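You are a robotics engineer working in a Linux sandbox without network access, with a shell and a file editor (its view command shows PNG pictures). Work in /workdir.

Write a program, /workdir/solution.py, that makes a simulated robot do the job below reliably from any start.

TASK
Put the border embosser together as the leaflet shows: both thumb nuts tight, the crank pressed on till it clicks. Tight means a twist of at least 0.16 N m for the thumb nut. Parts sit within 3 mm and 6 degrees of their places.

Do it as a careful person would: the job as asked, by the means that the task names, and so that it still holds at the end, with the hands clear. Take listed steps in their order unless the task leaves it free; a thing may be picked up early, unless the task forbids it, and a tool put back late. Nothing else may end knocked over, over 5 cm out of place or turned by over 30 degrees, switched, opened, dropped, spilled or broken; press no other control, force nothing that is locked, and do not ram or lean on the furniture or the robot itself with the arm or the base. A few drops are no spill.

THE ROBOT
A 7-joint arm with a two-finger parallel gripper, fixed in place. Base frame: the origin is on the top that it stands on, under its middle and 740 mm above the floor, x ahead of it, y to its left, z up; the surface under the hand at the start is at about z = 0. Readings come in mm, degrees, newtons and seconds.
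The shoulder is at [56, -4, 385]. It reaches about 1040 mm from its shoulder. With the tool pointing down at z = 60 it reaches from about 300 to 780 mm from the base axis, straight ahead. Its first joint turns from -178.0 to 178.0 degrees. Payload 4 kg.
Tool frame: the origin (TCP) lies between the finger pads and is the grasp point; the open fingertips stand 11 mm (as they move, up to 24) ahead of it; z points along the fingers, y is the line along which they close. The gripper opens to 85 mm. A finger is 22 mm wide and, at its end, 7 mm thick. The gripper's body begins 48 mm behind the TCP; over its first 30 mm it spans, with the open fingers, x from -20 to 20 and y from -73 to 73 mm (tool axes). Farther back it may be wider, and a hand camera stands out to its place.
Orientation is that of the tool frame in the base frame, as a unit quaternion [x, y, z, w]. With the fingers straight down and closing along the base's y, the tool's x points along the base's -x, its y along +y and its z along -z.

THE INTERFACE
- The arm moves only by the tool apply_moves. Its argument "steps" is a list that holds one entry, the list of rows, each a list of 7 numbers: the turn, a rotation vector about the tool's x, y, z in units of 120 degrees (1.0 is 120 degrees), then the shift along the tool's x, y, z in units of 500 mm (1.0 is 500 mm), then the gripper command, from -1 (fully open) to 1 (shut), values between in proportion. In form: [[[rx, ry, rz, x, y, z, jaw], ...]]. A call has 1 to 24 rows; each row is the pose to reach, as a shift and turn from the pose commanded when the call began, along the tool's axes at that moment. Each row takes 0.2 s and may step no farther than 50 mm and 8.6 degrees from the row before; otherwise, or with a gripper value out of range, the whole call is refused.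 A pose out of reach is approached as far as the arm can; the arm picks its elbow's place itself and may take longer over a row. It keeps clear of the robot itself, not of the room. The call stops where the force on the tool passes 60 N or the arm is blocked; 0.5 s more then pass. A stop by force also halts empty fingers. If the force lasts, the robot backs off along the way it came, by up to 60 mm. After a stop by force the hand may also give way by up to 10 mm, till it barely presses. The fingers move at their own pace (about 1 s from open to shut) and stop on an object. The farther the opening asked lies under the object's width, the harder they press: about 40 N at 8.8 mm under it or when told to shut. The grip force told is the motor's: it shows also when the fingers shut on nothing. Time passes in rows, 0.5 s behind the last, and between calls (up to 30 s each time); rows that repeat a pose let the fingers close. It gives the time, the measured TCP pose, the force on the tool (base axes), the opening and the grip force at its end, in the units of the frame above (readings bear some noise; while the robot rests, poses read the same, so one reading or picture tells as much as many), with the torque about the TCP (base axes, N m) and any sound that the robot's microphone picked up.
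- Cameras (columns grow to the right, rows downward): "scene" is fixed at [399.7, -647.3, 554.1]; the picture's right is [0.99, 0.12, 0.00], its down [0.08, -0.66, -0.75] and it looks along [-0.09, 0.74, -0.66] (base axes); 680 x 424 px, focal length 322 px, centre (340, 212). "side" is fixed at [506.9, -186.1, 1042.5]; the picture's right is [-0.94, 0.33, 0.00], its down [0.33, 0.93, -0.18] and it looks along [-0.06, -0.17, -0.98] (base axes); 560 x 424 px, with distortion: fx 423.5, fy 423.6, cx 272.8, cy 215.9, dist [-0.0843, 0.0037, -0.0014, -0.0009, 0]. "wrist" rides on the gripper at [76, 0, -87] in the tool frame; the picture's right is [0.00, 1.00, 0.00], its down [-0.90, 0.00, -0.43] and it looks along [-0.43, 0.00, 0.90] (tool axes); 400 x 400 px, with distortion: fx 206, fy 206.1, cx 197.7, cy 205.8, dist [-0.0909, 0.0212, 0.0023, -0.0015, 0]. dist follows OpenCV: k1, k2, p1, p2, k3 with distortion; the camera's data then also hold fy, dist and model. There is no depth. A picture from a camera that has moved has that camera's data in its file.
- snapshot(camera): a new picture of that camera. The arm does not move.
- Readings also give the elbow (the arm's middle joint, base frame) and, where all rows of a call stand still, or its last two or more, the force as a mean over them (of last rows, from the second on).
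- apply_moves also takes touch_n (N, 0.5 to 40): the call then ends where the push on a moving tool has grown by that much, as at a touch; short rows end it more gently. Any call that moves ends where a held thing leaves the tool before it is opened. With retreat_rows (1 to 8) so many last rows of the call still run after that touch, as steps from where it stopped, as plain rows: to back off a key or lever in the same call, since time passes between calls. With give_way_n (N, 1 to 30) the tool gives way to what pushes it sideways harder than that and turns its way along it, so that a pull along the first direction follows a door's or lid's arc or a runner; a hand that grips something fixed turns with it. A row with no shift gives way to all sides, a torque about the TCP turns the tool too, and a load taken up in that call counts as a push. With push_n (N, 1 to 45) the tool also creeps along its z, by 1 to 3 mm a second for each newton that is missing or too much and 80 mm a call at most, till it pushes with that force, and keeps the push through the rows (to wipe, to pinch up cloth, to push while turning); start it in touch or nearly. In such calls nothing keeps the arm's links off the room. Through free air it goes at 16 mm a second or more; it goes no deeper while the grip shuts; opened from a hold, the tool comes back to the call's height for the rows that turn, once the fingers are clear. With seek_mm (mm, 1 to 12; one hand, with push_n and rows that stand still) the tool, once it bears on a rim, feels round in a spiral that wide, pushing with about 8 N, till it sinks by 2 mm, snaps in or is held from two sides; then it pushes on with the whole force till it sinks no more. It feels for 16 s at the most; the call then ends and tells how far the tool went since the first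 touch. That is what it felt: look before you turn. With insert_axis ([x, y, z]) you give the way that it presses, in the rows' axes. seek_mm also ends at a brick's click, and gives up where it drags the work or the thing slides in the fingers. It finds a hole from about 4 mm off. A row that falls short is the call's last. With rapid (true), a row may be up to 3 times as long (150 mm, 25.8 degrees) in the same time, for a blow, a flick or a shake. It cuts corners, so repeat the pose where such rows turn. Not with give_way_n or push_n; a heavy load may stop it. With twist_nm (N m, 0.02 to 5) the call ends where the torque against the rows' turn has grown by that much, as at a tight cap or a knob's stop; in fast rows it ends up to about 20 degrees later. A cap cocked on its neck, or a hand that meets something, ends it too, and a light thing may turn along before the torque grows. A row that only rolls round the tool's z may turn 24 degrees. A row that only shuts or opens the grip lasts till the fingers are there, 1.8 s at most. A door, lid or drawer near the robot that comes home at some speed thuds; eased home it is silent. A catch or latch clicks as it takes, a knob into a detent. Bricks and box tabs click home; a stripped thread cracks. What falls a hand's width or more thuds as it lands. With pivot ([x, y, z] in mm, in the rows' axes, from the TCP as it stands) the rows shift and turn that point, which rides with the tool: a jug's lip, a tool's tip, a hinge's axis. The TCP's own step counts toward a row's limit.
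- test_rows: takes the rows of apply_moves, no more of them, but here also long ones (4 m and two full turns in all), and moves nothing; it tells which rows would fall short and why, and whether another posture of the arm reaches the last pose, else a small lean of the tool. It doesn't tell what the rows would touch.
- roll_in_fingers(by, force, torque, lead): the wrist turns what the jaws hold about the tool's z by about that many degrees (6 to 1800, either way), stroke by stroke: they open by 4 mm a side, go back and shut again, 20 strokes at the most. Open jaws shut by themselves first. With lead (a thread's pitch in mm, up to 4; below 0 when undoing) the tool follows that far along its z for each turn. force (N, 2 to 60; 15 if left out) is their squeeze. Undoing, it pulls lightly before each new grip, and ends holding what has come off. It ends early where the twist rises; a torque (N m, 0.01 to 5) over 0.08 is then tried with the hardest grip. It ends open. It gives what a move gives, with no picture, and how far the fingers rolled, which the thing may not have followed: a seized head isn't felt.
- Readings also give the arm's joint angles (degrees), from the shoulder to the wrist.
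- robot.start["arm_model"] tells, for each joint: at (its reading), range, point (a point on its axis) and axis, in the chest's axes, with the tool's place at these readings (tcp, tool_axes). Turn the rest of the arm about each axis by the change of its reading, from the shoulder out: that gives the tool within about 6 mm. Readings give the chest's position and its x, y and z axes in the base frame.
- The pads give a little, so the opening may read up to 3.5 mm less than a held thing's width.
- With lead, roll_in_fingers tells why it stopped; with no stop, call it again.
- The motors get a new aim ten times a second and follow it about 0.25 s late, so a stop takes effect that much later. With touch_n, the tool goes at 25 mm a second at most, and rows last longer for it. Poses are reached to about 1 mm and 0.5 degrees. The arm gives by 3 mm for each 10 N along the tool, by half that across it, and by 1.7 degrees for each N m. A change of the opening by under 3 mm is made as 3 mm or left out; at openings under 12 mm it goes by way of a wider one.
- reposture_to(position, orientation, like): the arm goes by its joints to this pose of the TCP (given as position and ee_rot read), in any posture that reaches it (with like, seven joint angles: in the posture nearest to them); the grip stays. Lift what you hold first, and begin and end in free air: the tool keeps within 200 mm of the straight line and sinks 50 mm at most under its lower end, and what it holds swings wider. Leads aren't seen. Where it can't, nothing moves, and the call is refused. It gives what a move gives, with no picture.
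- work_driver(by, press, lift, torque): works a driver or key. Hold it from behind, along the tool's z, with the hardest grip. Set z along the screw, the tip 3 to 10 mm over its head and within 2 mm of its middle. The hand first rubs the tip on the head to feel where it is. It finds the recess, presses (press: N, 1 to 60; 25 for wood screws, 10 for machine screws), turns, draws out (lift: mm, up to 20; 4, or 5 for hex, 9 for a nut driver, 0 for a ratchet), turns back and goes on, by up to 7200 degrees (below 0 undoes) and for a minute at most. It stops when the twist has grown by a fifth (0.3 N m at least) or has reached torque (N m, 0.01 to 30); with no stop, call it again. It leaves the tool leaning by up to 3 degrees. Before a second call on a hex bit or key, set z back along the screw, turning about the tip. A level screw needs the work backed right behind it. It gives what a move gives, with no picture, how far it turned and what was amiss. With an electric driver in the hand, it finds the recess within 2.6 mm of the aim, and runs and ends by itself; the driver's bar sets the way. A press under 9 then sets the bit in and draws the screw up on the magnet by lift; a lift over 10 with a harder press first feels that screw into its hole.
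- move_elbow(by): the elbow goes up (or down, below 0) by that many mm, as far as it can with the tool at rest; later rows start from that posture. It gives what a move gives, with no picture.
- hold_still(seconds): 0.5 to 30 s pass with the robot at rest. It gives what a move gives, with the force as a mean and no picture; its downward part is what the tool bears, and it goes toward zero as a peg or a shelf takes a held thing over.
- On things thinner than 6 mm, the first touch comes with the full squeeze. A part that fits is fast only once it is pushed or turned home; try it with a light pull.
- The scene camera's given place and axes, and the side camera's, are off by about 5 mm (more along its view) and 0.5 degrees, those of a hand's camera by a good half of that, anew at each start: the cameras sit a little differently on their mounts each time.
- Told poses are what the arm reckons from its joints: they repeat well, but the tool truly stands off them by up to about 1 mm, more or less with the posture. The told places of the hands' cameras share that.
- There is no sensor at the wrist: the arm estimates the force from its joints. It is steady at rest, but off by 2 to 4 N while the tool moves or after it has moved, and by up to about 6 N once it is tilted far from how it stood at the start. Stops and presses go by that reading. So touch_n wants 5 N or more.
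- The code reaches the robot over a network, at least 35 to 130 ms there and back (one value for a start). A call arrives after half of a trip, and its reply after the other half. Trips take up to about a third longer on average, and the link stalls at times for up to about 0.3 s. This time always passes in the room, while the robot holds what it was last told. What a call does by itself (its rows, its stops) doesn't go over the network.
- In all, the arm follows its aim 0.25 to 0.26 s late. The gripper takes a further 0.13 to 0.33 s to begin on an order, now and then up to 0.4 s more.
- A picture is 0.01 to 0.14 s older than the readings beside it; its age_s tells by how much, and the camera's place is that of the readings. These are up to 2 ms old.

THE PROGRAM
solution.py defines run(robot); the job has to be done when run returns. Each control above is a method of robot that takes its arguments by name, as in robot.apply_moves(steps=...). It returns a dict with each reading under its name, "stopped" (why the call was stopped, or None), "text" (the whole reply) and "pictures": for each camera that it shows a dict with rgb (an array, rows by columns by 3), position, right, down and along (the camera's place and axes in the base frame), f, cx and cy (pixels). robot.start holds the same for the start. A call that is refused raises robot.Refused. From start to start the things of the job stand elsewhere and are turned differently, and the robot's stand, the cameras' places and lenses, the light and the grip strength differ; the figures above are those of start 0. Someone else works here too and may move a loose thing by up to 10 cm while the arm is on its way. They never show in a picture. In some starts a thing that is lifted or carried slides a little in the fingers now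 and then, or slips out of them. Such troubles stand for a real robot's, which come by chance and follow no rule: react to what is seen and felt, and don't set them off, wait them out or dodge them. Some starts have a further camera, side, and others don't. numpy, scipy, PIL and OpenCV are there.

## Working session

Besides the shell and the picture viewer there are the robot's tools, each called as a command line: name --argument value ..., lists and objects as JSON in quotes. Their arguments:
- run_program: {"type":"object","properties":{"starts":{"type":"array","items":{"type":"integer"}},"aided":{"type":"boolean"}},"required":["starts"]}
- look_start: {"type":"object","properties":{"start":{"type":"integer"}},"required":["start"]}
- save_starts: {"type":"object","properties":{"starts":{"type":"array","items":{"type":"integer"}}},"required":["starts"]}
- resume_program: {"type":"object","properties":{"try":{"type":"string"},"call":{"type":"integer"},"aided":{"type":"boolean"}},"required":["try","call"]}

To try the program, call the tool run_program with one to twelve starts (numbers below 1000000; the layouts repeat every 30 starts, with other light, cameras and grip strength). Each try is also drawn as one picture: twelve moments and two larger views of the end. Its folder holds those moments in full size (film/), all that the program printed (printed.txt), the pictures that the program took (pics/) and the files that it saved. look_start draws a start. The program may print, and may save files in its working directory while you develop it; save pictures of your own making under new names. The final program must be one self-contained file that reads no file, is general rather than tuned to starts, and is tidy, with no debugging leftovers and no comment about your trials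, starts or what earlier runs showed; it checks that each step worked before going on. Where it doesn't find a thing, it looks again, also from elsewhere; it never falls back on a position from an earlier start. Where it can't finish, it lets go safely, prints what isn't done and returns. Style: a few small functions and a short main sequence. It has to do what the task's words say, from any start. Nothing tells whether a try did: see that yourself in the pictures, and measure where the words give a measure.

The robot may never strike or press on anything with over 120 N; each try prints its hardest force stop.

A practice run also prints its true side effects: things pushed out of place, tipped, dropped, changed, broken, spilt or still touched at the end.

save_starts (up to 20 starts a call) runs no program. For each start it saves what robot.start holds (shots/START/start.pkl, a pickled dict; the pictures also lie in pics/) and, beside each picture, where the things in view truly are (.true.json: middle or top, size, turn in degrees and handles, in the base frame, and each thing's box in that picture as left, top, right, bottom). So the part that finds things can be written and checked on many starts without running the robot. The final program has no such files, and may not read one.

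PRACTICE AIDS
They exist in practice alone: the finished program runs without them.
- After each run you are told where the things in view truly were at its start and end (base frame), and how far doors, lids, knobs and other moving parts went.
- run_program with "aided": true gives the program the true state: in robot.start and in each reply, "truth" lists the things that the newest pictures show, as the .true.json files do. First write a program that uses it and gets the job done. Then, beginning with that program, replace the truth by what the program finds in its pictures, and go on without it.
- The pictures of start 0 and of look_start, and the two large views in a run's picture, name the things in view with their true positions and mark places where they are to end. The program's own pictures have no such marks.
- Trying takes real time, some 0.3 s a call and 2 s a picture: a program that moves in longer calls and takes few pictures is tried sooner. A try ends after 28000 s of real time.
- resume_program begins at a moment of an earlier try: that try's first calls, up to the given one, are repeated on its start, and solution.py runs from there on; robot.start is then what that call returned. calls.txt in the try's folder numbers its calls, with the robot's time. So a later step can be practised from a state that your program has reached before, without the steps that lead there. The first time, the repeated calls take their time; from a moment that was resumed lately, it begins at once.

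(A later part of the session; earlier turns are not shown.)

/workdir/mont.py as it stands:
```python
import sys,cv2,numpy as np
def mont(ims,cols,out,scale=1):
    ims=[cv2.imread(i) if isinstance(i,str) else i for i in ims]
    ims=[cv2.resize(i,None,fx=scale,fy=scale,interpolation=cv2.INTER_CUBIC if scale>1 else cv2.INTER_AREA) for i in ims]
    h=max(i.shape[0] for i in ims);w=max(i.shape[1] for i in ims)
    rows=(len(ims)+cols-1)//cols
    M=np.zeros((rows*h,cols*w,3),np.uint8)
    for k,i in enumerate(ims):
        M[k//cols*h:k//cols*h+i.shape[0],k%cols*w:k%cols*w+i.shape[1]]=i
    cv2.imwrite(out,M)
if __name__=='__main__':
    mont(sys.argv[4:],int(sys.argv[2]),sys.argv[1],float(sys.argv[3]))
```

View /workdir/v/a.png

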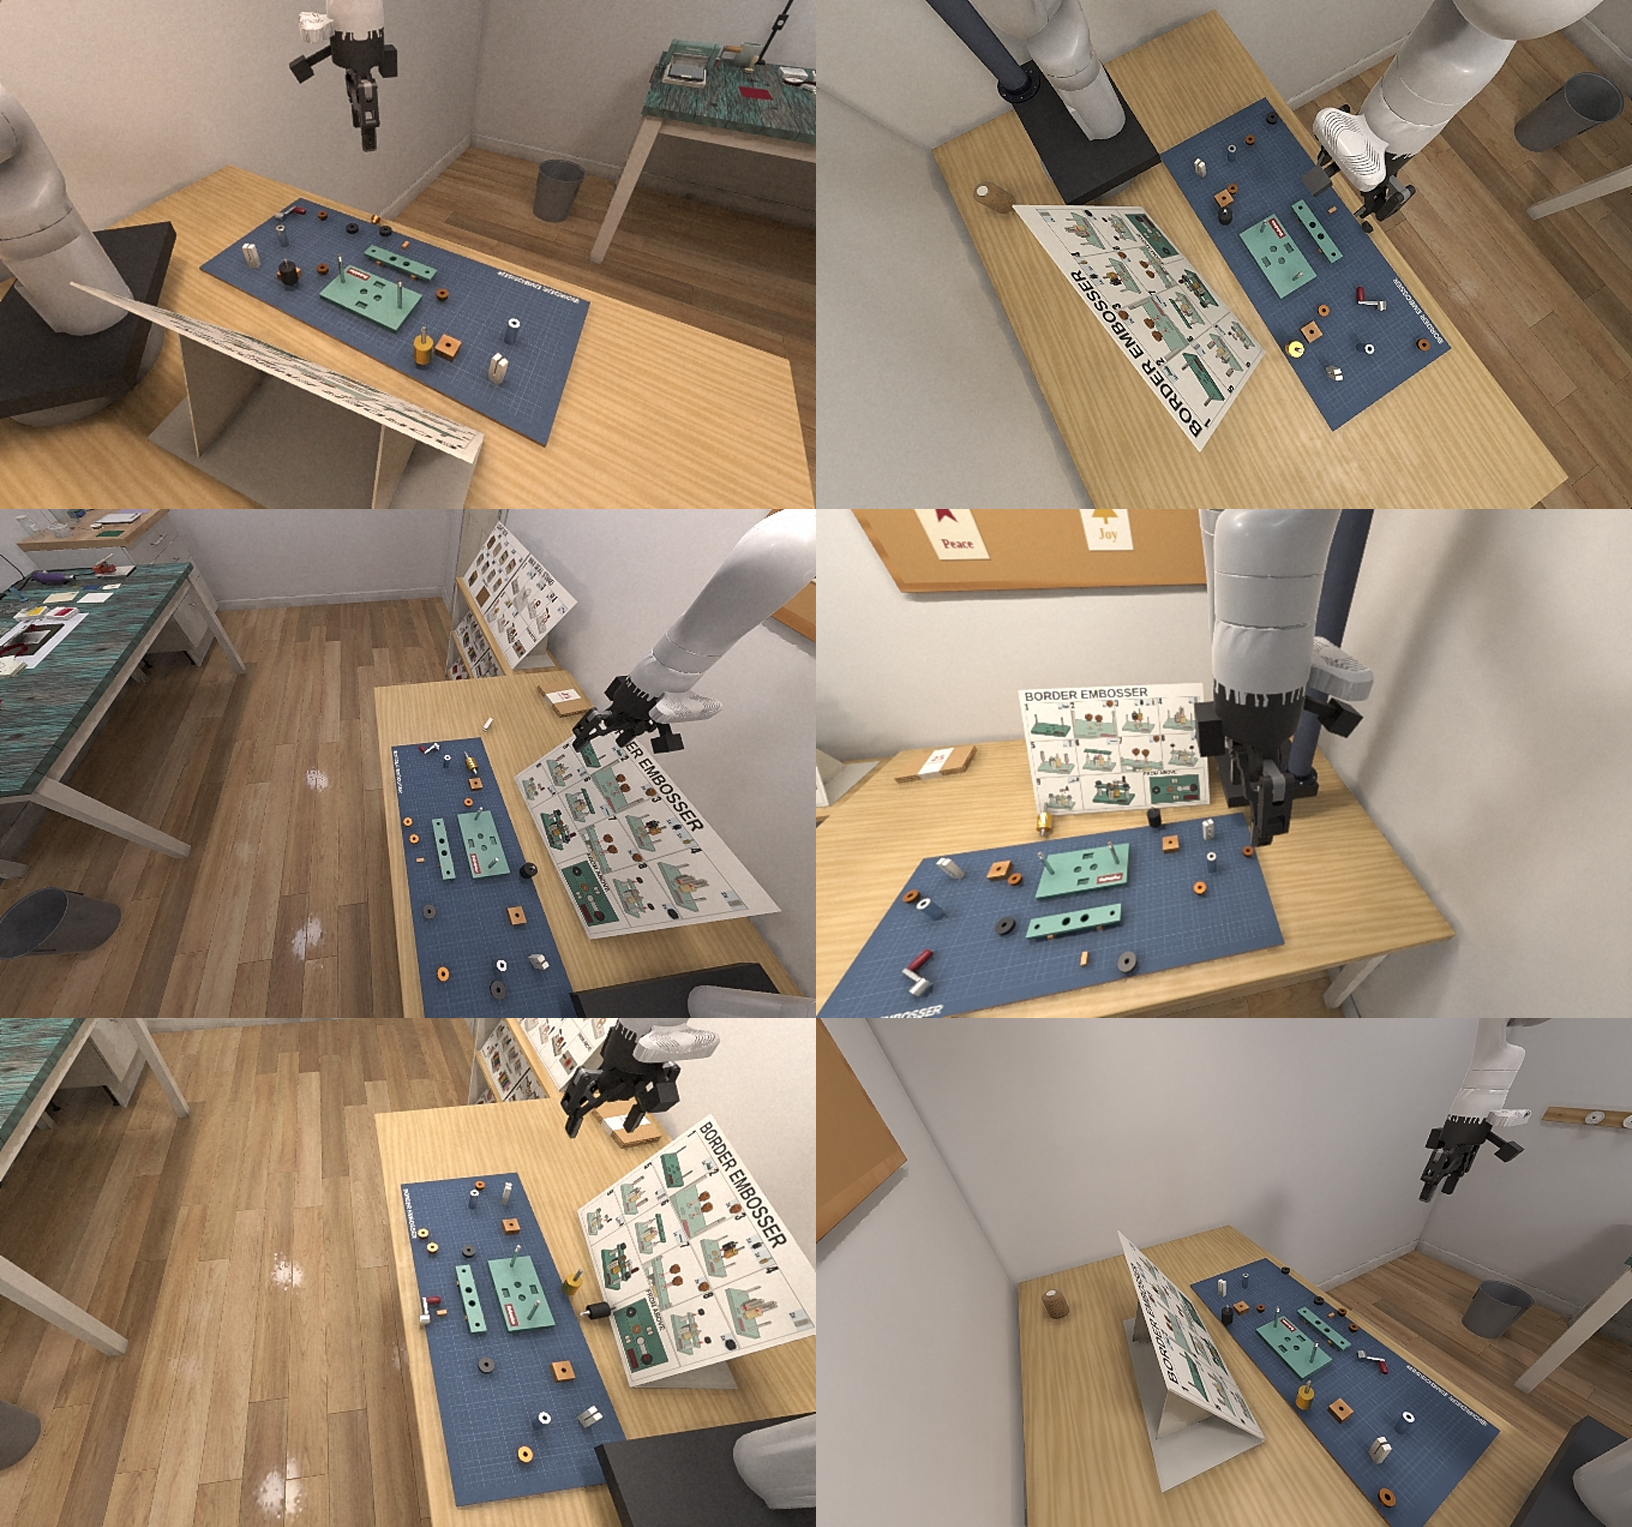

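```bash
cd /workdir; cat > lib0.py <<'E'
import numpy as np, cv2, pickle
from scipy.spatial.transform import Rotation as Rot
CAM_T=np.array([76.,0,-87])
def down(yaw):
    "tool pointing down; yaw = heading in which the camera looks (tool -x)"
    c,s=np.cos(np.radians(yaw)),np.sin(np.radians(yaw))
    return np.array([[-c,-s,0],[-s,c,0],[0,0,-1.]])
def jaw(mm): return float(np.clip(1-2*mm/85.,-1,1))
class Arm:
    def __init__(s,robot):
        s.robot=robot; s.take(robot.start); s.sync(); s.grip=min(85,s.r['opening']); s.n=0
        if s.r['finger_force']>5: s.grip=0
    def take(s,r):
        s.r=r; s.pos=np.array(r['position']); s.rot=Rot.from_quat(r['ee_rot']).as_matrix(); s.F=np.array(r['wrist_force'])
    def sync(s): s.p=s.pos.copy(); s.R=s.rot.copy()
    def rows(s,poses):
        return [[*(Rot.from_matrix(s.R.T@R).as_rotvec(degrees=True)/120),*(s.R.T@(p-s.p)/500),jaw(g)] for p,R,g in poses]
    def send(s,poses,**kw):
        r=s.robot.apply_moves(steps=[[[float(x) for x in w] for w in s.rows(poses)]],**kw); s.take(r)
        s.grip=poses[-1][2]
        if r['stopped'] or any(k in kw for k in('push_n','give_way_n')): s.sync()
        else: s.p,s.R=poses[-1][0].copy(),poses[-1][1].copy()
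        return r
    def go(s,p=None,R=None,grip=None,step=45,turn=8,hold=0,**kw):
        p=s.p if p is None else np.array(p,float); R=s.R if R is None else R; g=s.grip if grip is None else grip
        rv=Rot.from_matrix(s.R.T@R).as_rotvec()
        n=int(max(1,np.ceil(np.linalg.norm(p-s.p)/step),np.ceil(np.degrees(np.linalg.norm(rv))/turn)))
        P=[(s.p+(p-s.p)*k/n,s.R@Rot.from_rotvec(rv*k/n).as_matrix(),g) for k in range(1,n+1)]
        P+=[P[-1]]*hold
        for i in range(0,len(P),24):
            r=s.send(P[i:i+24],**kw)
            if r['stopped']: break
        return r
    def log(s,tag=''):
        r=s.r
        print(tag,'t',r['time_s'],'pos',r['position'],'err',np.round(s.pos-s.p,1),'F',r['wrist_force'],'M',r['moment'],'open',r['opening'],r['finger_force'],'J',r['joint angles'],'stop',r['stopped'])
    def snap(s,name=None,cam='wrist'):
        r=s.robot.snapshot(camera=cam); pic=r['pictures'][cam]
        if name:
            pickle.dump(dict(pic=pic,pos=s.pos,rot=s.rot,truth=r.get('truth'),opening=s.r['opening']),open(name+'.pkl','wb'))
        return pic
E
cat > build.sh <<'E'
#!/bin/bash
cat "$@" > solution.py
E
chmod +x build.sh
cat > t1.py <<'E'
def run(robot):
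    a=Arm(robot)
    yaw=np.radians(-16); ex=np.array([np.cos(yaw),np.sin(yaw),0]); ey=np.array([-np.sin(yaw),np.cos(yaw),0]); ez=np.array([0,0,1.])
    c=np.array([523,38,133.])-29*ey; n=-0.892*ey+0.452*ez; up=0.452*ey+0.892*ez
    a.go(a.p+[0,0,60]); print(a.r['text']); print(a.r.keys(), a.r['pictures'].keys())
    a.go([450,-250,360],down(74)); a.log()
    R=Rot.from_rotvec(ex*np.radians(25)).as_matrix()@down(74)
    al=R@np.array([-0.43,0,0.9])
    print(al,n)
    k=0
    for v,us in ((70,(-150,-50,50,150)),(-15,(150,50,-50,-150)),(-90,(-150,-50,50,150))):
        for u in us:
            t=c+u*ex+v*up
            cam=t-al*165
            a.go(cam-R@CAM_T,R,hold=1); a.log(); a.snap(f'leaf{k}'); k+=1
    print(a.r['text'])
    a.go(a.p+60*n+[0,0,50])
E
./build.sh lib0.py t1.py
```

```text
(no output)
```

run_program --starts '[1]' --aided true

```text
start 1: the program ran to its end; ended at 20 s after 27 calls; force stops 4, the hardest at 75 N; side effects: roll leaflet is still touched; picture: runs/004_start1/film.png
truly, at the start (base frame, mm): bronze bush middle [200.0, -320.0, 16.0], turned -86.0 degrees; bronze bush middle [647.0, -428.0, 16.0], turned 47.0 degrees; bronze bush middle [367.0, -330.0, 16.0], turned 30.0 degrees; bronze bush middle [573.0, -393.0, 16.0], turned -11.0 degrees; brass pattern roller middle [576.0, -152.0, 51.0], turned 107.0 degrees; rubber roller middle [659.0, -163.0, 42.0], turned 90.0 degrees; strip guide middle [220.0, -190.0, 34.0], turned -20.0 degrees; spacer sleeve middle [225.0, -270.0, 31.0], turned 0.0 degrees; strip guide middle [730.0, -190.0, 34.0], turned 20.0 degrees; spacer sleeve middle [725.0, -270.0, 31.0], turned 0.0 degrees; bridge plate middle [475.0, -332.0, 22.0], turned 0.0 degrees; thumb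 nut middle [163.0, -170.0, 15.0], turned -7.0 degrees; thumb nut middle [793.0, -262.0, 15.0], turned -95.0 degrees; hand crank middle [468.0, -444.0, 13.0], turned -9.0 degrees; border embosser leaflet middle [523.0, 38.0, 133.0], turned -16.0 degrees; embosser base middle [475.0, -230.0, 50.0], turned 0.0 degrees
truly, at the end (base frame, mm): bronze bush middle [200.0, -324.0, 16.0], turned -86.0 degrees; bronze bush middle [648.0, -430.0, 16.0], turned 48.0 degrees; bronze bush middle [367.0, -334.0, 16.0], turned 31.0 degrees; bronze bush middle [573.0, -396.0, 16.0], turned -11.0 degrees; brass pattern roller middle [575.0, -155.0, 51.0], turned 107.0 degrees; rubber roller middle [658.0, -165.0, 42.0], turned 91.0 degrees; strip guide middle [219.0, -194.0, 34.0], turned -20.0 degrees; spacer sleeve middle [225.0, -274.0, 31.0], turned 0.0 degrees; strip guide middle [729.0, -192.0, 34.0], turned 20.0 degrees; spacer sleeve middle [725.0, -272.0, 31.0], turned 0.0 degrees; bridge plate middle [475.0, -335.0, 22.0], turned 0.0 degrees; thumb nut middle [162.0, -175.0, 15.0], turned -7.0 degrees; thumb nut middle [793.0, -263.0, 15.0], turned -95.0 degrees; hand crank middle [468.0, -447.0, 13.0], turned -6.0 degrees; border embosser leaflet middle [496.0, -7.0, 140.0], turned 12.0 degrees; embosser base middle [474.0, -233.0, 50.0], turned 0.0 degrees
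 237.3] err [0. 0. 0.] F [1.8, 2.7, 0.5] M [-0.39, 0.24, 0.11] open 85.3 0.1 J [-37.1, 89.2, -110.7, 80.3, 92.8, 83.4, 174.2] stop stopped in row 3: the force on the tool passed its limit at 72 N (the readings are from after the stop); the commanded pose is now the measured one
 t 11.0 pos [699.2, 29.5, 237.5] err [143.9  60.3  60. ] F [2.5, 5.3, 5.0] M [-0.28, 0.59, -0.16] open 85.3 0.7 J [-38.2, 89.4, -110.5, 82.8, 93.3, 82.5, 174.9] stop None
 t 12.4 pos [634.1, 106.0, 237.4] err [174.9 109.2  59.9] F [0.5, 2.7, 2.4] M [-0.39, 0.11, -0.05] open 85.3 0.0 J [-35.4, 88.1, -109.1, 97.9, 95.6, 82.6, 156.7] stop None
 t 13.8 pos [570.7, 182.3, 240.6] err [207.7 157.9  63.1] F [3.1, 1.3, 2.7] M [-0.24, 0.31, -0.06] open 85.3 0.6 J [-28.6, 85.5, -108.0, 108.3, 97.3, 83.7, 139.0] stop None
 t 14.9 pos [566.1, 175.0, 228.3] err [0. 0. 0.] F [1.0, 3.2, 3.2] M [-0.5, 0.06, -0.27] open 85.3 0.0 J [-30.2, 87.0, -107.3, 110.7, 99.0, 82.7, 138.1] stop stopped in row 3: the force on the tool passed its limit at 69 N (the readings are from after the stop); the commanded pose is now the measured one
 t 16.1 pos [540.9, 123.2, 228.0] err [0. 0. 0.] F [1.1, 2.6, 2.2] M [-0.34, 0.14, -0.03] open 85.3 0.5 J [-38.7, 87.9, -109.3, 113.8, 92.9, 82.5, 152.3] stop stopped in row 3: the force on the tool passed its limit at 75 N (the readings are from after the stop); the commanded pose is now the measured one
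 t 17.2 pos [547.7, 104.7, 234.9] err [0. 0. 0.] F [2.3, 3.0, 3.3] M [-0.47, 0.27, -0.01] open 85.3 0.6 J [-41.5, 87.6, -110.0, 112.5, 91.2, 81.8, 160.5] stop stopped in row 2: the force on the tool passed its limit at 75 N (the readings are from after the stop); the commanded pose is now the measured one
 t 18.5 pos [567.7, 79.2, 231.9] err [-74.4 170.1 121.3] F [-0.5, 22.6, 38.9] M [-1.73, 0.8, -1.69] open 87.1 3.8 J [-41.8, 93.5, -115.6, 107.9, 92.7, 88.4, 170.2] stop None
time_s: 18.5
position: [567.7, 79.2, 231.9]
ee_rot: [-0.449, 0.86, 0.094, 0.223]
wrist_force: [-0.5, 22.6, 38.9]
moment: [-1.73, 0.8, -1.69]
opening: 87.1
finger_force: 3.8
joint angles: [-41.8, 93.5, -115.6, 107.9, 92.7, 88.4, 170.2]
elbow: [364.0, -291.1, 364.9]
out of reach, approached as far as the arm can: row 2 (row 2: joint 7 at its end (1 is at the shoulder); short by 37.0 mm and 3.0 degrees)
joints allow a turn about the tool's z of: [350.0, 0.0]
chest position: [-0.1, -0.2, 384.8]
chest axes: [[1.0, 0.0, 0.0007], [0.0, 1.0, -0.0001], [-0.0007, 0.0001, 1.0]]
stops so far: 4, the hardest at 75 N
```

```bash
cd /workdir; ls runs/004_start1 runs/004_start1/*/ | head -80; head -c 3500 runs/004_start1/printed.txt; cat runs/004_start1/calls.txt | head -20
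```

```text
runs/004_start1:
calls.txt
film
film.png
leaf0.pkl
leaf1.pkl
leaf10.pkl
leaf11.pkl
leaf2.pkl
leaf3.pkl
leaf4.pkl
leaf5.pkl
leaf6.pkl
leaf7.pkl
leaf8.pkl
leaf9.pkl
pics
printed.txt
solution.py

runs/004_start1/film/:
00_0s.png
01_0s.png
02_5s.png
03_5s.png
04_5s.png
05_11s.png
06_11s.png
07_16s.png
08_16s.png
09_16s.png
10_20s.png
11_20s.png

runs/004_start1/pics/:
000_scene.json
000_scene.png
000_side.json
000_side.png
000_wrist.json
000_wrist.png
005_wrist.json
005_wrist.png
007_wrist.json
007_wrist.png
009_wrist.json
009_wrist.png
011_wrist.json
011_wrist.png
013_wrist.json
013_wrist.png
016_wrist.json
016_wrist.png
018_wrist.json
018_wrist.png
020_wrist.json
020_wrist.png
022_wrist.json
022_wrist.png
025_wrist.json
025_wrist.png
027_wrist.json
027_wrist.png
029_wrist.json
029_wrist.png
time_s: 0.9
position: [543.8, -9.6, 357.9]
ee_rot: [0.0, 1.0, 0.001, 0.003]
wrist_force: [0.9, 2.6, -1.3]
moment: [-0.3, 0.21, -0.05]
opening: 85.3
finger_force: 0.0
joint angles: [-33.7, 37.2, -58.2, 80.8, 31.6, 78.8, 155.0]
elbow: [264.1, -146.1, 723.0]
joints allow a turn about the tool's z of: [360.0, -50.0]
chest position: [0.1, -0.2, 384.8]
chest axes: [[1.0, 0.0, 0.0], [0.0, 1.0, 0.0], [0.0, 0.0, 1.0]]
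dict_keys(['stopped', 'text', 'time_s', 'position', 'ee_rot', 'wrist_force', 'moment', 'opening', 'finger_force', 'joint angles', 'elbow', "joints allow a turn about the tool's z of", 'chest position', 'chest axes', 'truth', 'pictures']) dict_keys([])
 t 3.0 pos [494.5, -134.1, 358.0] err [ 44.5 115.9  -2. ] F [-0.7, -1.4, 0.1] M [0.36, -0.11, 0.11] open 85.3 0.0 J [-52.3, 72.6, -118.1, 86.5, 72.2, 117.3, 175.4] stop None
[ 0.21225972  0.74023763 -0.63395116] [-0.24586852 -0.85744543  0.452     ]
 t 5.4 pos [613.2, 163.9, 253.4] err [2.396e+02 1.026e+02 1.000e-01] F [-0.7, 1.7, 1.8] M [-0.38, -0.02, -0.13] open 86.1 0.8 J [-28.8, 78.9, -102.1, 98.3, 91.2, 79.3, 146.8] stop None
 t 6.8 pos [676.0, 85.2, 251.6] err [206.2  51.5  -1.7] F [-1.3, 1.8, 0.7] M [-0.32, 0.03, -0.07] open 85.3 0.4 J [-34.0, 81.7, -103.3, 86.5, 89.2, 79.6, 164.5] stop None
 t 8.1 pos [716.6, 34.6, 253.0] err [150.7  28.4  -0.3] F [-1.9, 4.3, 2.7] M [-0.37, 0.07, -0.2] open 85.3 0.4 J [-34.6, 85.2, -108.0, 76.6, 91.2, 83.5, 175.5] stop None
 t 9.0 pos [716.8, 33.4, 252.8] err [54.8 54.8 -0.5] F [1.7, 3.6, 2.6] M [-0.19, 0.5, -0.02] open 85.3 0.4 J [-34.1, 86.7, -110.7, 76.5, 93.4, 85.7, 175.6] stop None
 t 10.1 pos [704.4, 29.7, 237.3] err [0. 0. 0.] F [1.8, 2.7, 0.5] M [-0.39, 0.24, 0.11] open 85.3 0.1 J [-37.1, 89.2, -110.7, 80.3, 92.8, 83.4, 174.2] stop stopped in row 3: the force on the tool passed its limit at 72 N (the readings are from after the stop); the commanded pose is now the measured one
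 t 11.0 pos [699.2, 29.5, 237.5] err [143.9  60.3  60. ] F [2.5, 5.3, 5.0] M [-0.28, 0.59, -0.16] open 85.3 0.7 J [-38.2, 89.4, -110.5, 82.8, 93.3, 82.5, 174.9] stop None
 t 12.4 pos [634.1, 106.0, 237.4] err [174.9 109.2  59.9] F [0.5, 2.7, 2.4] M [-0.39, 0.11, -0.05] open 85.3 0.0 J [-35.4, 88.1, -109.1, 97.9, 95.6, 82.6, 156.7] stop None
 t 13.8 pos [570.7, 182.3, 240.6] err [207.7 157.9  63.1] F [3.1, 1.3, 2.7] M [-0.24, 0.31, -0.06] open 85.3 0.6 J [-28.6, 85.5, -108.0, 108.3, 97.3, 83.7, 139.0] stop None
 t 14.9 pos [566.1, 175.0, 228.3] err [0. 0. 0.] F [1.0, 3.2, 3.2] M [-0.5, 0.06, -0.27] open 85.3 0.0 J [-30.2, 87.0, -107.3, 110.7, 99.0, 82.7, 138.1] stop stopped in row 3: the force on the tool passed its limit at 69 N (the readings are from after the stop); the commanded pose is now the measured one
 t 16.1 pos [540.9, 123.2, 228.0] err [0. 0. 0.] F [1.1, 2.6, 2.2] M [-0.34, 0.14, -0.03] open 85.3 0.5 J [-38.7, 87.9, -109.3, 113.8, 92.9, 82.5, 152.3] stop stopped in row 3: the force on the tool passed its limit at 75 N (the readings are from after the stop); the commanded pose is now the measured one
 t 17.2 pos [547.7, 104.7, 234.9] err [0. 0. 0.] F [2.3, 3.0, 3.3] M [-0.47, 0.27, -0.01] open 85.3 0.6 J [-41.5, 87.6, -110.0, 112.5, 91.2, 81.8, 160.5] stop stopped in row 2: the force on the tool passed its limit at 75 N (the readings are from after the stop); the commanded pose is now the measured one
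 t 18.5 pos [567.7, 79.2, 231.9] err [-74.4 170.1 121.3] F [-0.5, 22.6, 38.9] M [-1.73, 0.8, -1.69] open 87.1 3.8 J [-41.8, 93.5, -115.6, 107.9, 92.7, 881 0.9 s apply_moves
2 3.0 s apply_moves
3 5.4 s apply_moves
4 5.5 s snapshot
5 6.8 s apply_moves
6 6.9 s snapshot
7 8.1 s apply_moves
8 8.2 s snapshot
9 9.0 s apply_moves
10 9.0 s snapshot
11 10.1 s apply_moves
12 10.2 s snapshot
13 11.0 s apply_moves
14 11.0 s snapshot
15 12.4 s apply_moves
16 12.4 s snapshot
17 13.8 s apply_moves
18 13.8 s snapshot
19 14.9 s apply_moves
20 15.0 s snapshot
```

View /workdir/runs/004_start1/film.png

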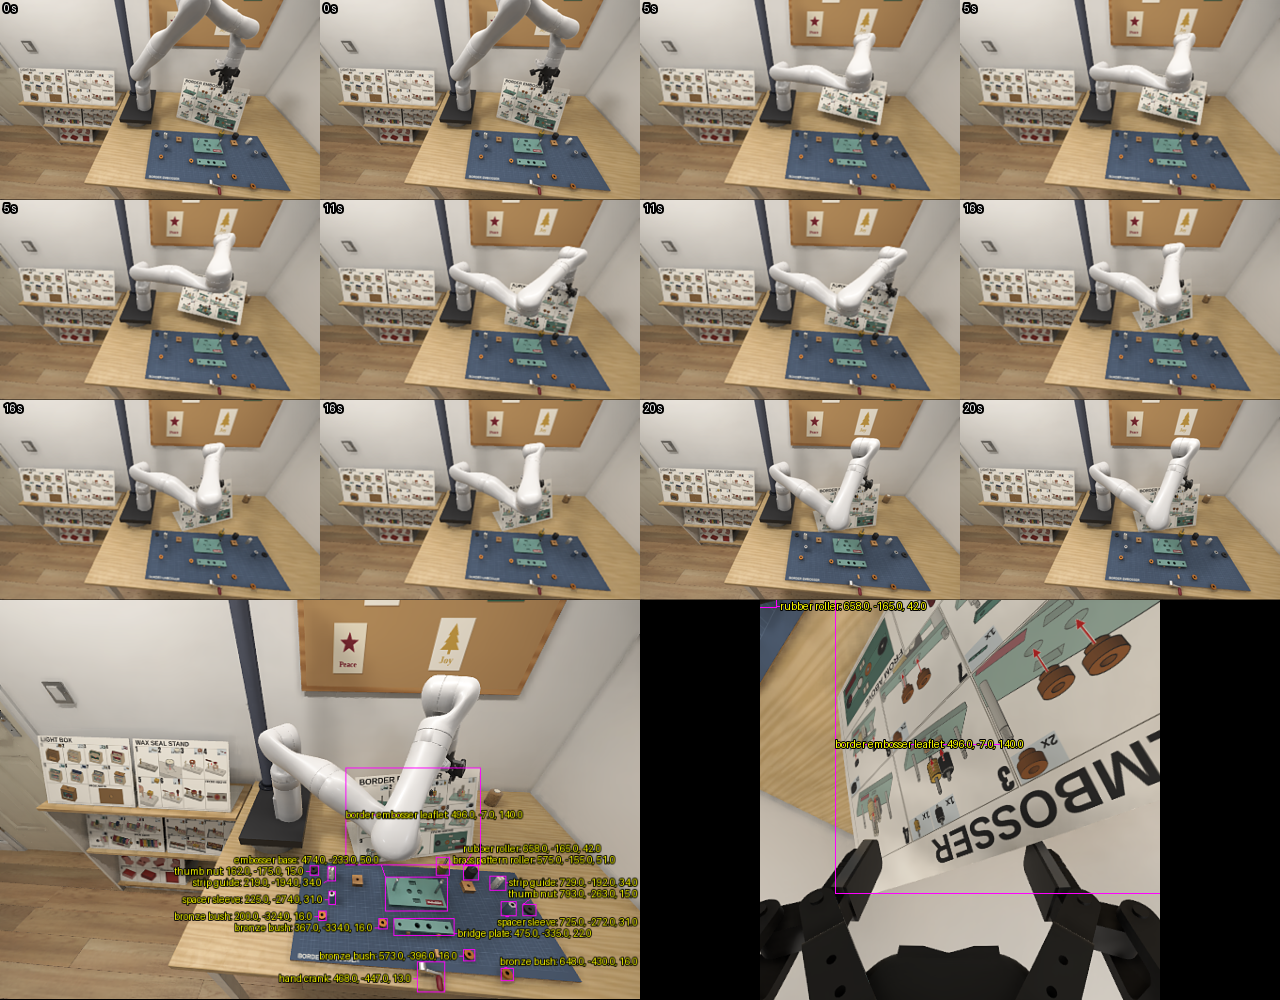

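```bash
cd /workdir; cat > lib0.py <<'E'
import numpy as np, cv2, pickle
from scipy.spatial.transform import Rotation as Rot
CAM_T=np.array([76.,0,-87])
def wrap(a): return (a+180)%360-180
def down(yaw):
    "tool pointing down; yaw = heading in which the camera looks (tool -x)"
    c,s=np.cos(np.radians(yaw)),np.sin(np.radians(yaw))
    return np.array([[-c,-s,0],[-s,c,0],[0,0,-1.]])
def yaw_of(R): return np.degrees(np.arctan2(-R[0,1],R[1,1]))
def azim(p): return np.degrees(np.arctan2(p[1],p[0]-60))
def jaw(mm): return float(np.clip(1-2*mm/85.,-1,1))
class Kin:
    def __init__(s,start):
        m=start['arm_model']; s.at=np.array(m['at']); s.pt=np.array(m['point']); s.ax=np.array(m['axis']); s.ax/=np.linalg.norm(s.ax,axis=1)[:,None]
        s.tcp=np.array(m['tcp']); s.T=np.array(m['tool_axes']).T; s.c=np.array(start['chest position']); s.lim=np.array(m['range'])
    def fk(s,q):
        R=np.eye(3); t=np.zeros(3)
        for i in range(7):
            Q=Rot.from_rotvec(s.ax[i]*np.radians(q[i]-s.at[i])).as_matrix()
            t=t+R@(s.pt[i]-Q@s.pt[i]); R=R@Q
        return R@s.tcp+t+s.c,R@s.T
    def ik(s,p,R,j7=None):
        from scipy.optimize import least_squares
        az=azim(p); q0=np.array([az,30,0,90,0,60,wrap(yaw_of(R)-az-180) if j7 is None else j7])
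        def res(q):
            a,B=s.fk(q); return np.r_[a-p,Rot.from_matrix(B.T@R).as_rotvec()*300,q[2]*0.05]
        o=least_squares(res,np.clip(q0,s.lim[:,0]+1,s.lim[:,1]-1),bounds=s.lim.T); return o.x,np.linalg.norm(o.fun[:6])
class Arm:
    def __init__(s,robot):
        s.robot=robot; s.take(robot.start); s.sync(); s.grip=min(85,s.r['opening']); s.n=0
        if s.r['finger_force']>5: s.grip=0
        s.kin=Kin(robot.start) if 'arm_model' in robot.start else None
    def take(s,r):
        s.r=r; s.pos=np.array(r['position']); s.rot=Rot.from_quat(r['ee_rot']).as_matrix(); s.F=np.array(r['wrist_force'])
    def sync(s): s.p=s.pos.copy(); s.R=s.rot.copy()
    def rows(s,poses):
        return [[*(Rot.from_matrix(s.R.T@R).as_rotvec(degrees=True)/120),*(s.R.T@(p-s.p)/500),jaw(g)] for p,R,g in poses]
    def send(s,poses,**kw):
        r=s.robot.apply_moves(steps=[[[float(x) for x in w] for w in s.rows(poses)]],**kw); s.take(r)
        s.grip=poses[-1][2]
        if r['stopped'] or 'out of reach' in r['text'] or any(k in kw for k in('push_n','give_way_n')): s.sync(); print('   !!',r['stopped'],[l for l in r['text'].split('\n') if l.split(':')[0] not in r])
        else: s.p,s.R=poses[-1][0].copy(),poses[-1][1].copy()
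        return r
    def go(s,p=None,R=None,grip=None,step=45,turn=8,hold=0,**kw):
        p=s.p if p is None else np.array(p,float); R=s.R if R is None else R; g=s.grip if grip is None else grip
        rv=Rot.from_matrix(s.R.T@R).as_rotvec()
        n=int(max(1,np.ceil(np.linalg.norm(p-s.p)/step),np.ceil(np.degrees(np.linalg.norm(rv))/turn)))
        P=[(s.p+(p-s.p)*k/n,s.R@Rot.from_rotvec(rv*k/n).as_matrix(),g) for k in range(1,n+1)]
        P+=[P[-1]]*hold
        for i in range(0,len(P),24):
            r=s.send(P[i:i+24],**kw)
            if r['stopped']: break
        return r
    def repose(s,p,R):
        q,e=s.kin.ik(np.array(p,float),R); print('ik',np.round(q),e)
        r=s.robot.reposture_to(position=[float(x) for x in p],orientation=[float(x) for x in Rot.from_matrix(R).as_quat()],like=[float(x) for x in q]); s.take(r); s.sync()
    def travel(s,p,yaw,grip=None,step=45):
        "tool down; turns the way that keeps joint 7 in range"
        p=np.array(p,float); g=s.grip if grip is None else grip
        y0=yaw_of(s.R); a0=wrap(y0-azim(s.p)-180); j=s.r['joint angles'][6]; a0+=360*round((j-a0)/360)
        a1=wrap(yaw-azim(p)-180); dy=a1-a0+wrap(azim(p)-azim(s.p))
        tilt=Rot.from_matrix(down(y0).T@s.R).as_rotvec()
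        n=int(max(1,np.ceil(np.linalg.norm(p-s.p)/step),np.ceil((abs(dy)+np.degrees(np.linalg.norm(tilt)))/8)))
        P=[(s.p+(p-s.p)*k/n,down(y0+dy*k/n)@Rot.from_rotvec(tilt*(1-k/n)).as_matrix(),g) for k in range(1,n+1)]
        for i in range(0,len(P),20):
            r=s.send(P[i:i+20])
            if r['stopped']: break
        return r
    def log(s,tag=''):
        r=s.r
        print(tag,'t',r['time_s'],'pos',r['position'],'err',np.round(s.pos-s.p,1),np.round(Rot.from_matrix(s.rot@s.R.T).as_rotvec(degrees=True),1),'F',r['wrist_force'],'M',r['moment'],'open',r['opening'],r['finger_force'],'J',np.round(r['joint angles']).astype(int),'stop',r['stopped'])
    def snap(s,name=None,cam='wrist'):
        r=s.robot.snapshot(camera=cam); pic=r['pictures'][cam]
        if name:
            pickle.dump(dict(pic=pic,pos=s.pos,rot=s.rot,truth=r.get('truth'),opening=s.r['opening']),open(name+'.pkl','wb'))
        return pic
E
cat > t1.py <<'E'
def run(robot):
    a=Arm(robot)
    yaw=np.radians(-16); ex=np.array([np.cos(yaw),np.sin(yaw),0]); ey=np.array([-np.sin(yaw),np.cos(yaw),0]); ez=np.array([0,0,1.])
    c=np.array([523,38,133.])-29*ey; n=-0.892*ey+0.452*ez; up=0.452*ey+0.892*ez
    a.go(a.p+[0,0,60]); a.log()
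    a.repose([450,-200,360],down(74)); a.log(); print(a.r['text'])
    a.go([450,-200,360],down(74)); a.log()
    R=Rot.from_rotvec(ex*np.radians(25)).as_matrix()@down(74)
    al=R@np.array([-0.43,0,0.9])
    k=0
    for v,us in ((70,(-150,-50,50,150)),(-15,(150,50,-50,-150)),(-90,(-150,-50,50,150))):
        for u in us:
            t=c+u*ex+v*up
            cam=t-al*170
            a.go(cam-R@CAM_T,R,hold=1); a.log(); a.snap(f'leaf{k}'); k+=1
    a.go(a.p+60*n+[0,0,100])
    for k,(x,y,z,w) in enumerate([(475,-230,130,180),(475,-230,130,90),(475,-260,130,-90),(475,-332,110,180),(468,-444,70,180),(468,-444,70,90),(600,-165,130,90),(730,-200,100,150),(725,-270,100,180),(573,-393,50,180),(367,-330,50,180),(163,-170,70,90),(220,-200,100,90),(300,-200,100,90)]):
        a.go([a.p[0],a.p[1],max(a.p[2],140)]); a.travel([x,y,140],w); a.go([x,y,z],hold=1); a.log(); a.snap(f'part{k}')
    a.go(a.p+[0,0,100])
E
./build.sh lib0.py t1.py
```

```text
(no output)
```

run_program --starts '[1]' --aided true

```text
start 1: the program ran to its end; ended at 100 s after 86 calls; force stops 0; side effects: none; picture: runs/005_start1/film.png
truly, at the start (base frame, mm): bronze bush middle [200.0, -320.0, 16.0], turned -86.0 degrees; bronze bush middle [647.0, -428.0, 16.0], turned 47.0 degrees; bronze bush middle [367.0, -330.0, 16.0], turned 30.0 degrees; bronze bush middle [573.0, -393.0, 16.0], turned -11.0 degrees; brass pattern roller middle [576.0, -152.0, 51.0], turned 107.0 degrees; rubber roller middle [659.0, -163.0, 42.0], turned 90.0 degrees; strip guide middle [220.0, -190.0, 34.0], turned -20.0 degrees; spacer sleeve middle [225.0, -270.0, 31.0], turned 0.0 degrees; strip guide middle [730.0, -190.0, 34.0], turned 20.0 degrees; spacer sleeve middle [725.0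, -270.0, 31.0], turned 0.0 degrees; bridge plate middle [475.0, -332.0, 22.0], turned 0.0 degrees; thumb nut middle [163.0, -170.0, 15.0], turned -7.0 degrees; thumb nut middle [793.0, -262.0, 15.0], turned -95.0 degrees; hand crank middle [468.0, -444.0, 13.0], turned -9.0 degrees; border embosser leaflet middle [523.0, 38.0, 133.0], turned -16.0 degrees; embosser base middle [475.0, -230.0, 50.0], turned 0.0 degrees
truly, at the end (base frame, mm): bronze bush middle [200.0, -320.0, 16.0], turned -86.0 degrees; bronze bush middle [647.0, -428.0, 16.0], turned 47.0 degrees; bronze bush middle [367.0, -330.0, 16.0], turned 30.0 degrees; bronze bush middle [573.0, -393.0, 16.0], turned -11.0 degrees; brass pattern roller middle [576.0, -152.0, 51.0], turned 107.0 degrees; rubber roller middle [659.0, -163.0, 42.0], turned 90.0 degrees; strip guide middle [220.0, -190.0, 34.0], turned -20.0 degrees; spacer sleeve middle [225.0, -270.0, 31.0], turned 0.0 degrees; strip guide middle [730.0, -190.0, 34.0], turned 20.0 degrees; spacer sleeve middle [725.0, -270.0, 31.0], turned 0.0 degrees; bridge plate middle [475.0, -332.0, 22.0], turned 0.0 degrees; thumb nut middle [163.0, -170.0, 15.0], turned -7.0 degrees; thumb nut middle [793.0, -262.0, 15.0], turned -95.0 degrees; hand crank middle [468.0, -444.0, 13.0], turned -9.0 degrees; embosser base middle [475.0, -230.0, 50.0], turned 0.0 degrees; border embosser board middle [475.0, -280.0, 13.0], turned 0.0 degrees
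2 -0.1] F [0.0, 2.3, -0.1] M [-0.36, -0.07, 0.05] open 85.3 0.1 J [-23  58  -2  74 -29  54 -66] stop None
 t 38.9 pos [475.0, -229.7, 129.9] err [ 0.   0.3 -0.1] [-0.  -0.2 -0.1] F [0.0, 0.2, -0.1] M [-0.06, -0.03, 0.13] open 85.3 0.2 J [-38  44 -14 100  16  37  15] stop None
 t 43.6 pos [474.8, -230.4, 129.9] err [-0.2 -0.4 -0.1] [-0.1 -0.1  0. ] F [-0.8, 1.8, 0.2] M [-0.23, -0.08, 0.21] open 85.3 0.0 J [-23  43   9 101 -11  37 -52] stop None
 t 51.1 pos [474.9, -260.2, 130.2] err [-0.1 -0.2  0.2] [-0.  -0.2 -0.3] F [1.0, 1.0, 1.6] M [-0.12, 0.2, 0.1] open 85.3 0.1 J [-55  51 -37  96  40  46  89] stop None
 t 55.8 pos [474.2, -331.9, 110.0] err [-0.8  0.1  0. ] [-0.1 -0.1 -0.1] F [0.5, 0.8, 0.7] M [-0.2, 0.11, 0.07] open 85.3 0.1 J [-48  51 -15  88  17  43  25] stop None
 t 58.9 pos [466.9, -444.1, 70.4] err [-1.1 -0.1  0.4] [-0.1 -0.1 -0.1] F [0.1, 2.2, -0.7] M [-0.18, 0.14, 0.11] open 85.3 0.0 J [-55  62 -15  70  18  50  36] stop None
 t 64.2 pos [467.6, -443.8, 70.0] err [-0.4  0.2  0. ] [ 0.1 -0.1 -0.2] F [1.9, 1.0, 0.3] M [-0.2, 0.45, 0.0] open 85.3 0.1 J [-45  61   5  71  -6  48 -39] stop None
 t 68.1 pos [600.4, -165.4, 130.3] err [ 0.4 -0.4  0.3] [ 0.1 -0.1 -0.2] F [0.9, 0.8, -0.6] M [-0.15, 0.28, 0.16] open 85.3 0.1 J [-14  51   6  80  -7  49 -68] stop None
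 t 72.2 pos [730.3, -201.5, 100.2] err [ 0.3 -1.5  0.2] [ 0.   0.1 -0. ] F [1.5, 2.6, 1.6] M [-0.39, 0.31, -0.05] open 85.3 0.1 J [-18  73  -5  35   5  72 -15] stop None
 t 75.4 pos [724.6, -270.5, 98.8] err [-0.4 -0.5 -1.2] [ 0.   0.3 -0.2] F [0.6, 1.9, -2.7] M [-0.28, 0.1, 0.12] open 85.3 0.0 J [-24  78  -9  24   9  78  20] stop None
 t 78.9 pos [572.4, -393.2, 50.3] err [-0.6 -0.2  0.3] [-0.1  0.2 -0.2] F [0.8, 2.4, 0.8] M [-0.27, 0.14, 0.1] open 85.3 0.1 J [-42  69 -11  57  12  55  31] stop None
 t 83.1 pos [366.4, -329.7, 50.2] err [-0.6  0.3  0.2] [-0.1  0.2 -0.1] F [1.6, 1.3, -0.8] M [-0.09, 0.25, 0.13] open 85.3 0.1 J [-53  52  -9 106  17  24  32] stop None
   !! None []
   !! None []
 t 93.7 pos [186.8, -188.8, 122.8] err [0. 0. 0.] [0. 0. 0.] F [0.7, 1.8, 0.9] M [-0.18, 0.13, 0.19] open 85.3 0.0 J [-104   73  -86  145   83   74 -117] stop None
 t 96.4 pos [220.0, -199.5, 100.8] err [0.  0.5 0.8] [0.  0.2 0.4] F [0.8, -1.2, 0.9] M [0.26, 0.16, 0.11] open 85.3 0.1 J [ -98   75  -80  141   88   72 -131] stop None
 t 99.2 pos [299.9, -199.7, 100.1] err [-0.1  0.3  0.1] [0.  0.2 0.4] F [-0.3, 1.6, 2.3] M [-0.14, -0.07, -0.01] open 85.3 0.1 J [ -86   74  -79  131   85   72 -132] stop None
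```

```bash
cd /workdir; cat > leaf.py <<'E'
import pickle,numpy as np,cv2
def proj(pic,P):
    d=P-pic['position']; x=d@pic['right'];y=d@pic['down'];z=d@pic['along']; x=x/z;y=y/z
    k1,k2,p1,p2,k3=pic.get('dist',np.zeros(5)); r=x*x+y*y; s=1+k1*r+k2*r*r
    return np.stack([pic['f']*(x*s+2*p1*x*y+p2*(r+2*x*x))+pic['cx'],pic.get('fy',pic['f'])*(y*s+p1*(r+2*y*y)+2*p2*x*y)+pic['cy']],-1)
yaw=np.radians(-16); ex=np.array([np.cos(yaw),np.sin(yaw),0]); ey=np.array([-np.sin(yaw),np.cos(yaw),0]); ez=np.array([0,0,1.])
c=np.array([523,38,133.])-29*ey; n=-0.892*ey+0.452*ez; up=0.452*ey+0.892*ez
k=0;O={}
for v,us in ((70,(-150,-50,50,150)),(-15,(150,50,-50,-150)),(-90,(-150,-50,50,150))):
    for u in us:
        pic=pickle.load(open(f'runs/005_start1/leaf{k}.pkl','rb'))['pic'];k+=1
        U,V=np.meshgrid(np.arange(-62,62,.25)+u,v-8-np.arange(-56,56,.25))
        q=proj(pic,c+U[...,None]*ex+V[...,None]*up).astype(np.float32)
        O[(-v,u)]=cv2.remap(pic['rgb'][...,::-1].copy(),q[...,0],q[...,1],cv2.INTER_CUBIC)
from mont import mont
mont([O[k] for k in sorted(O)],4,'v/leaf.png')
E
python3 leaf.py
```

```text
(no output)
```

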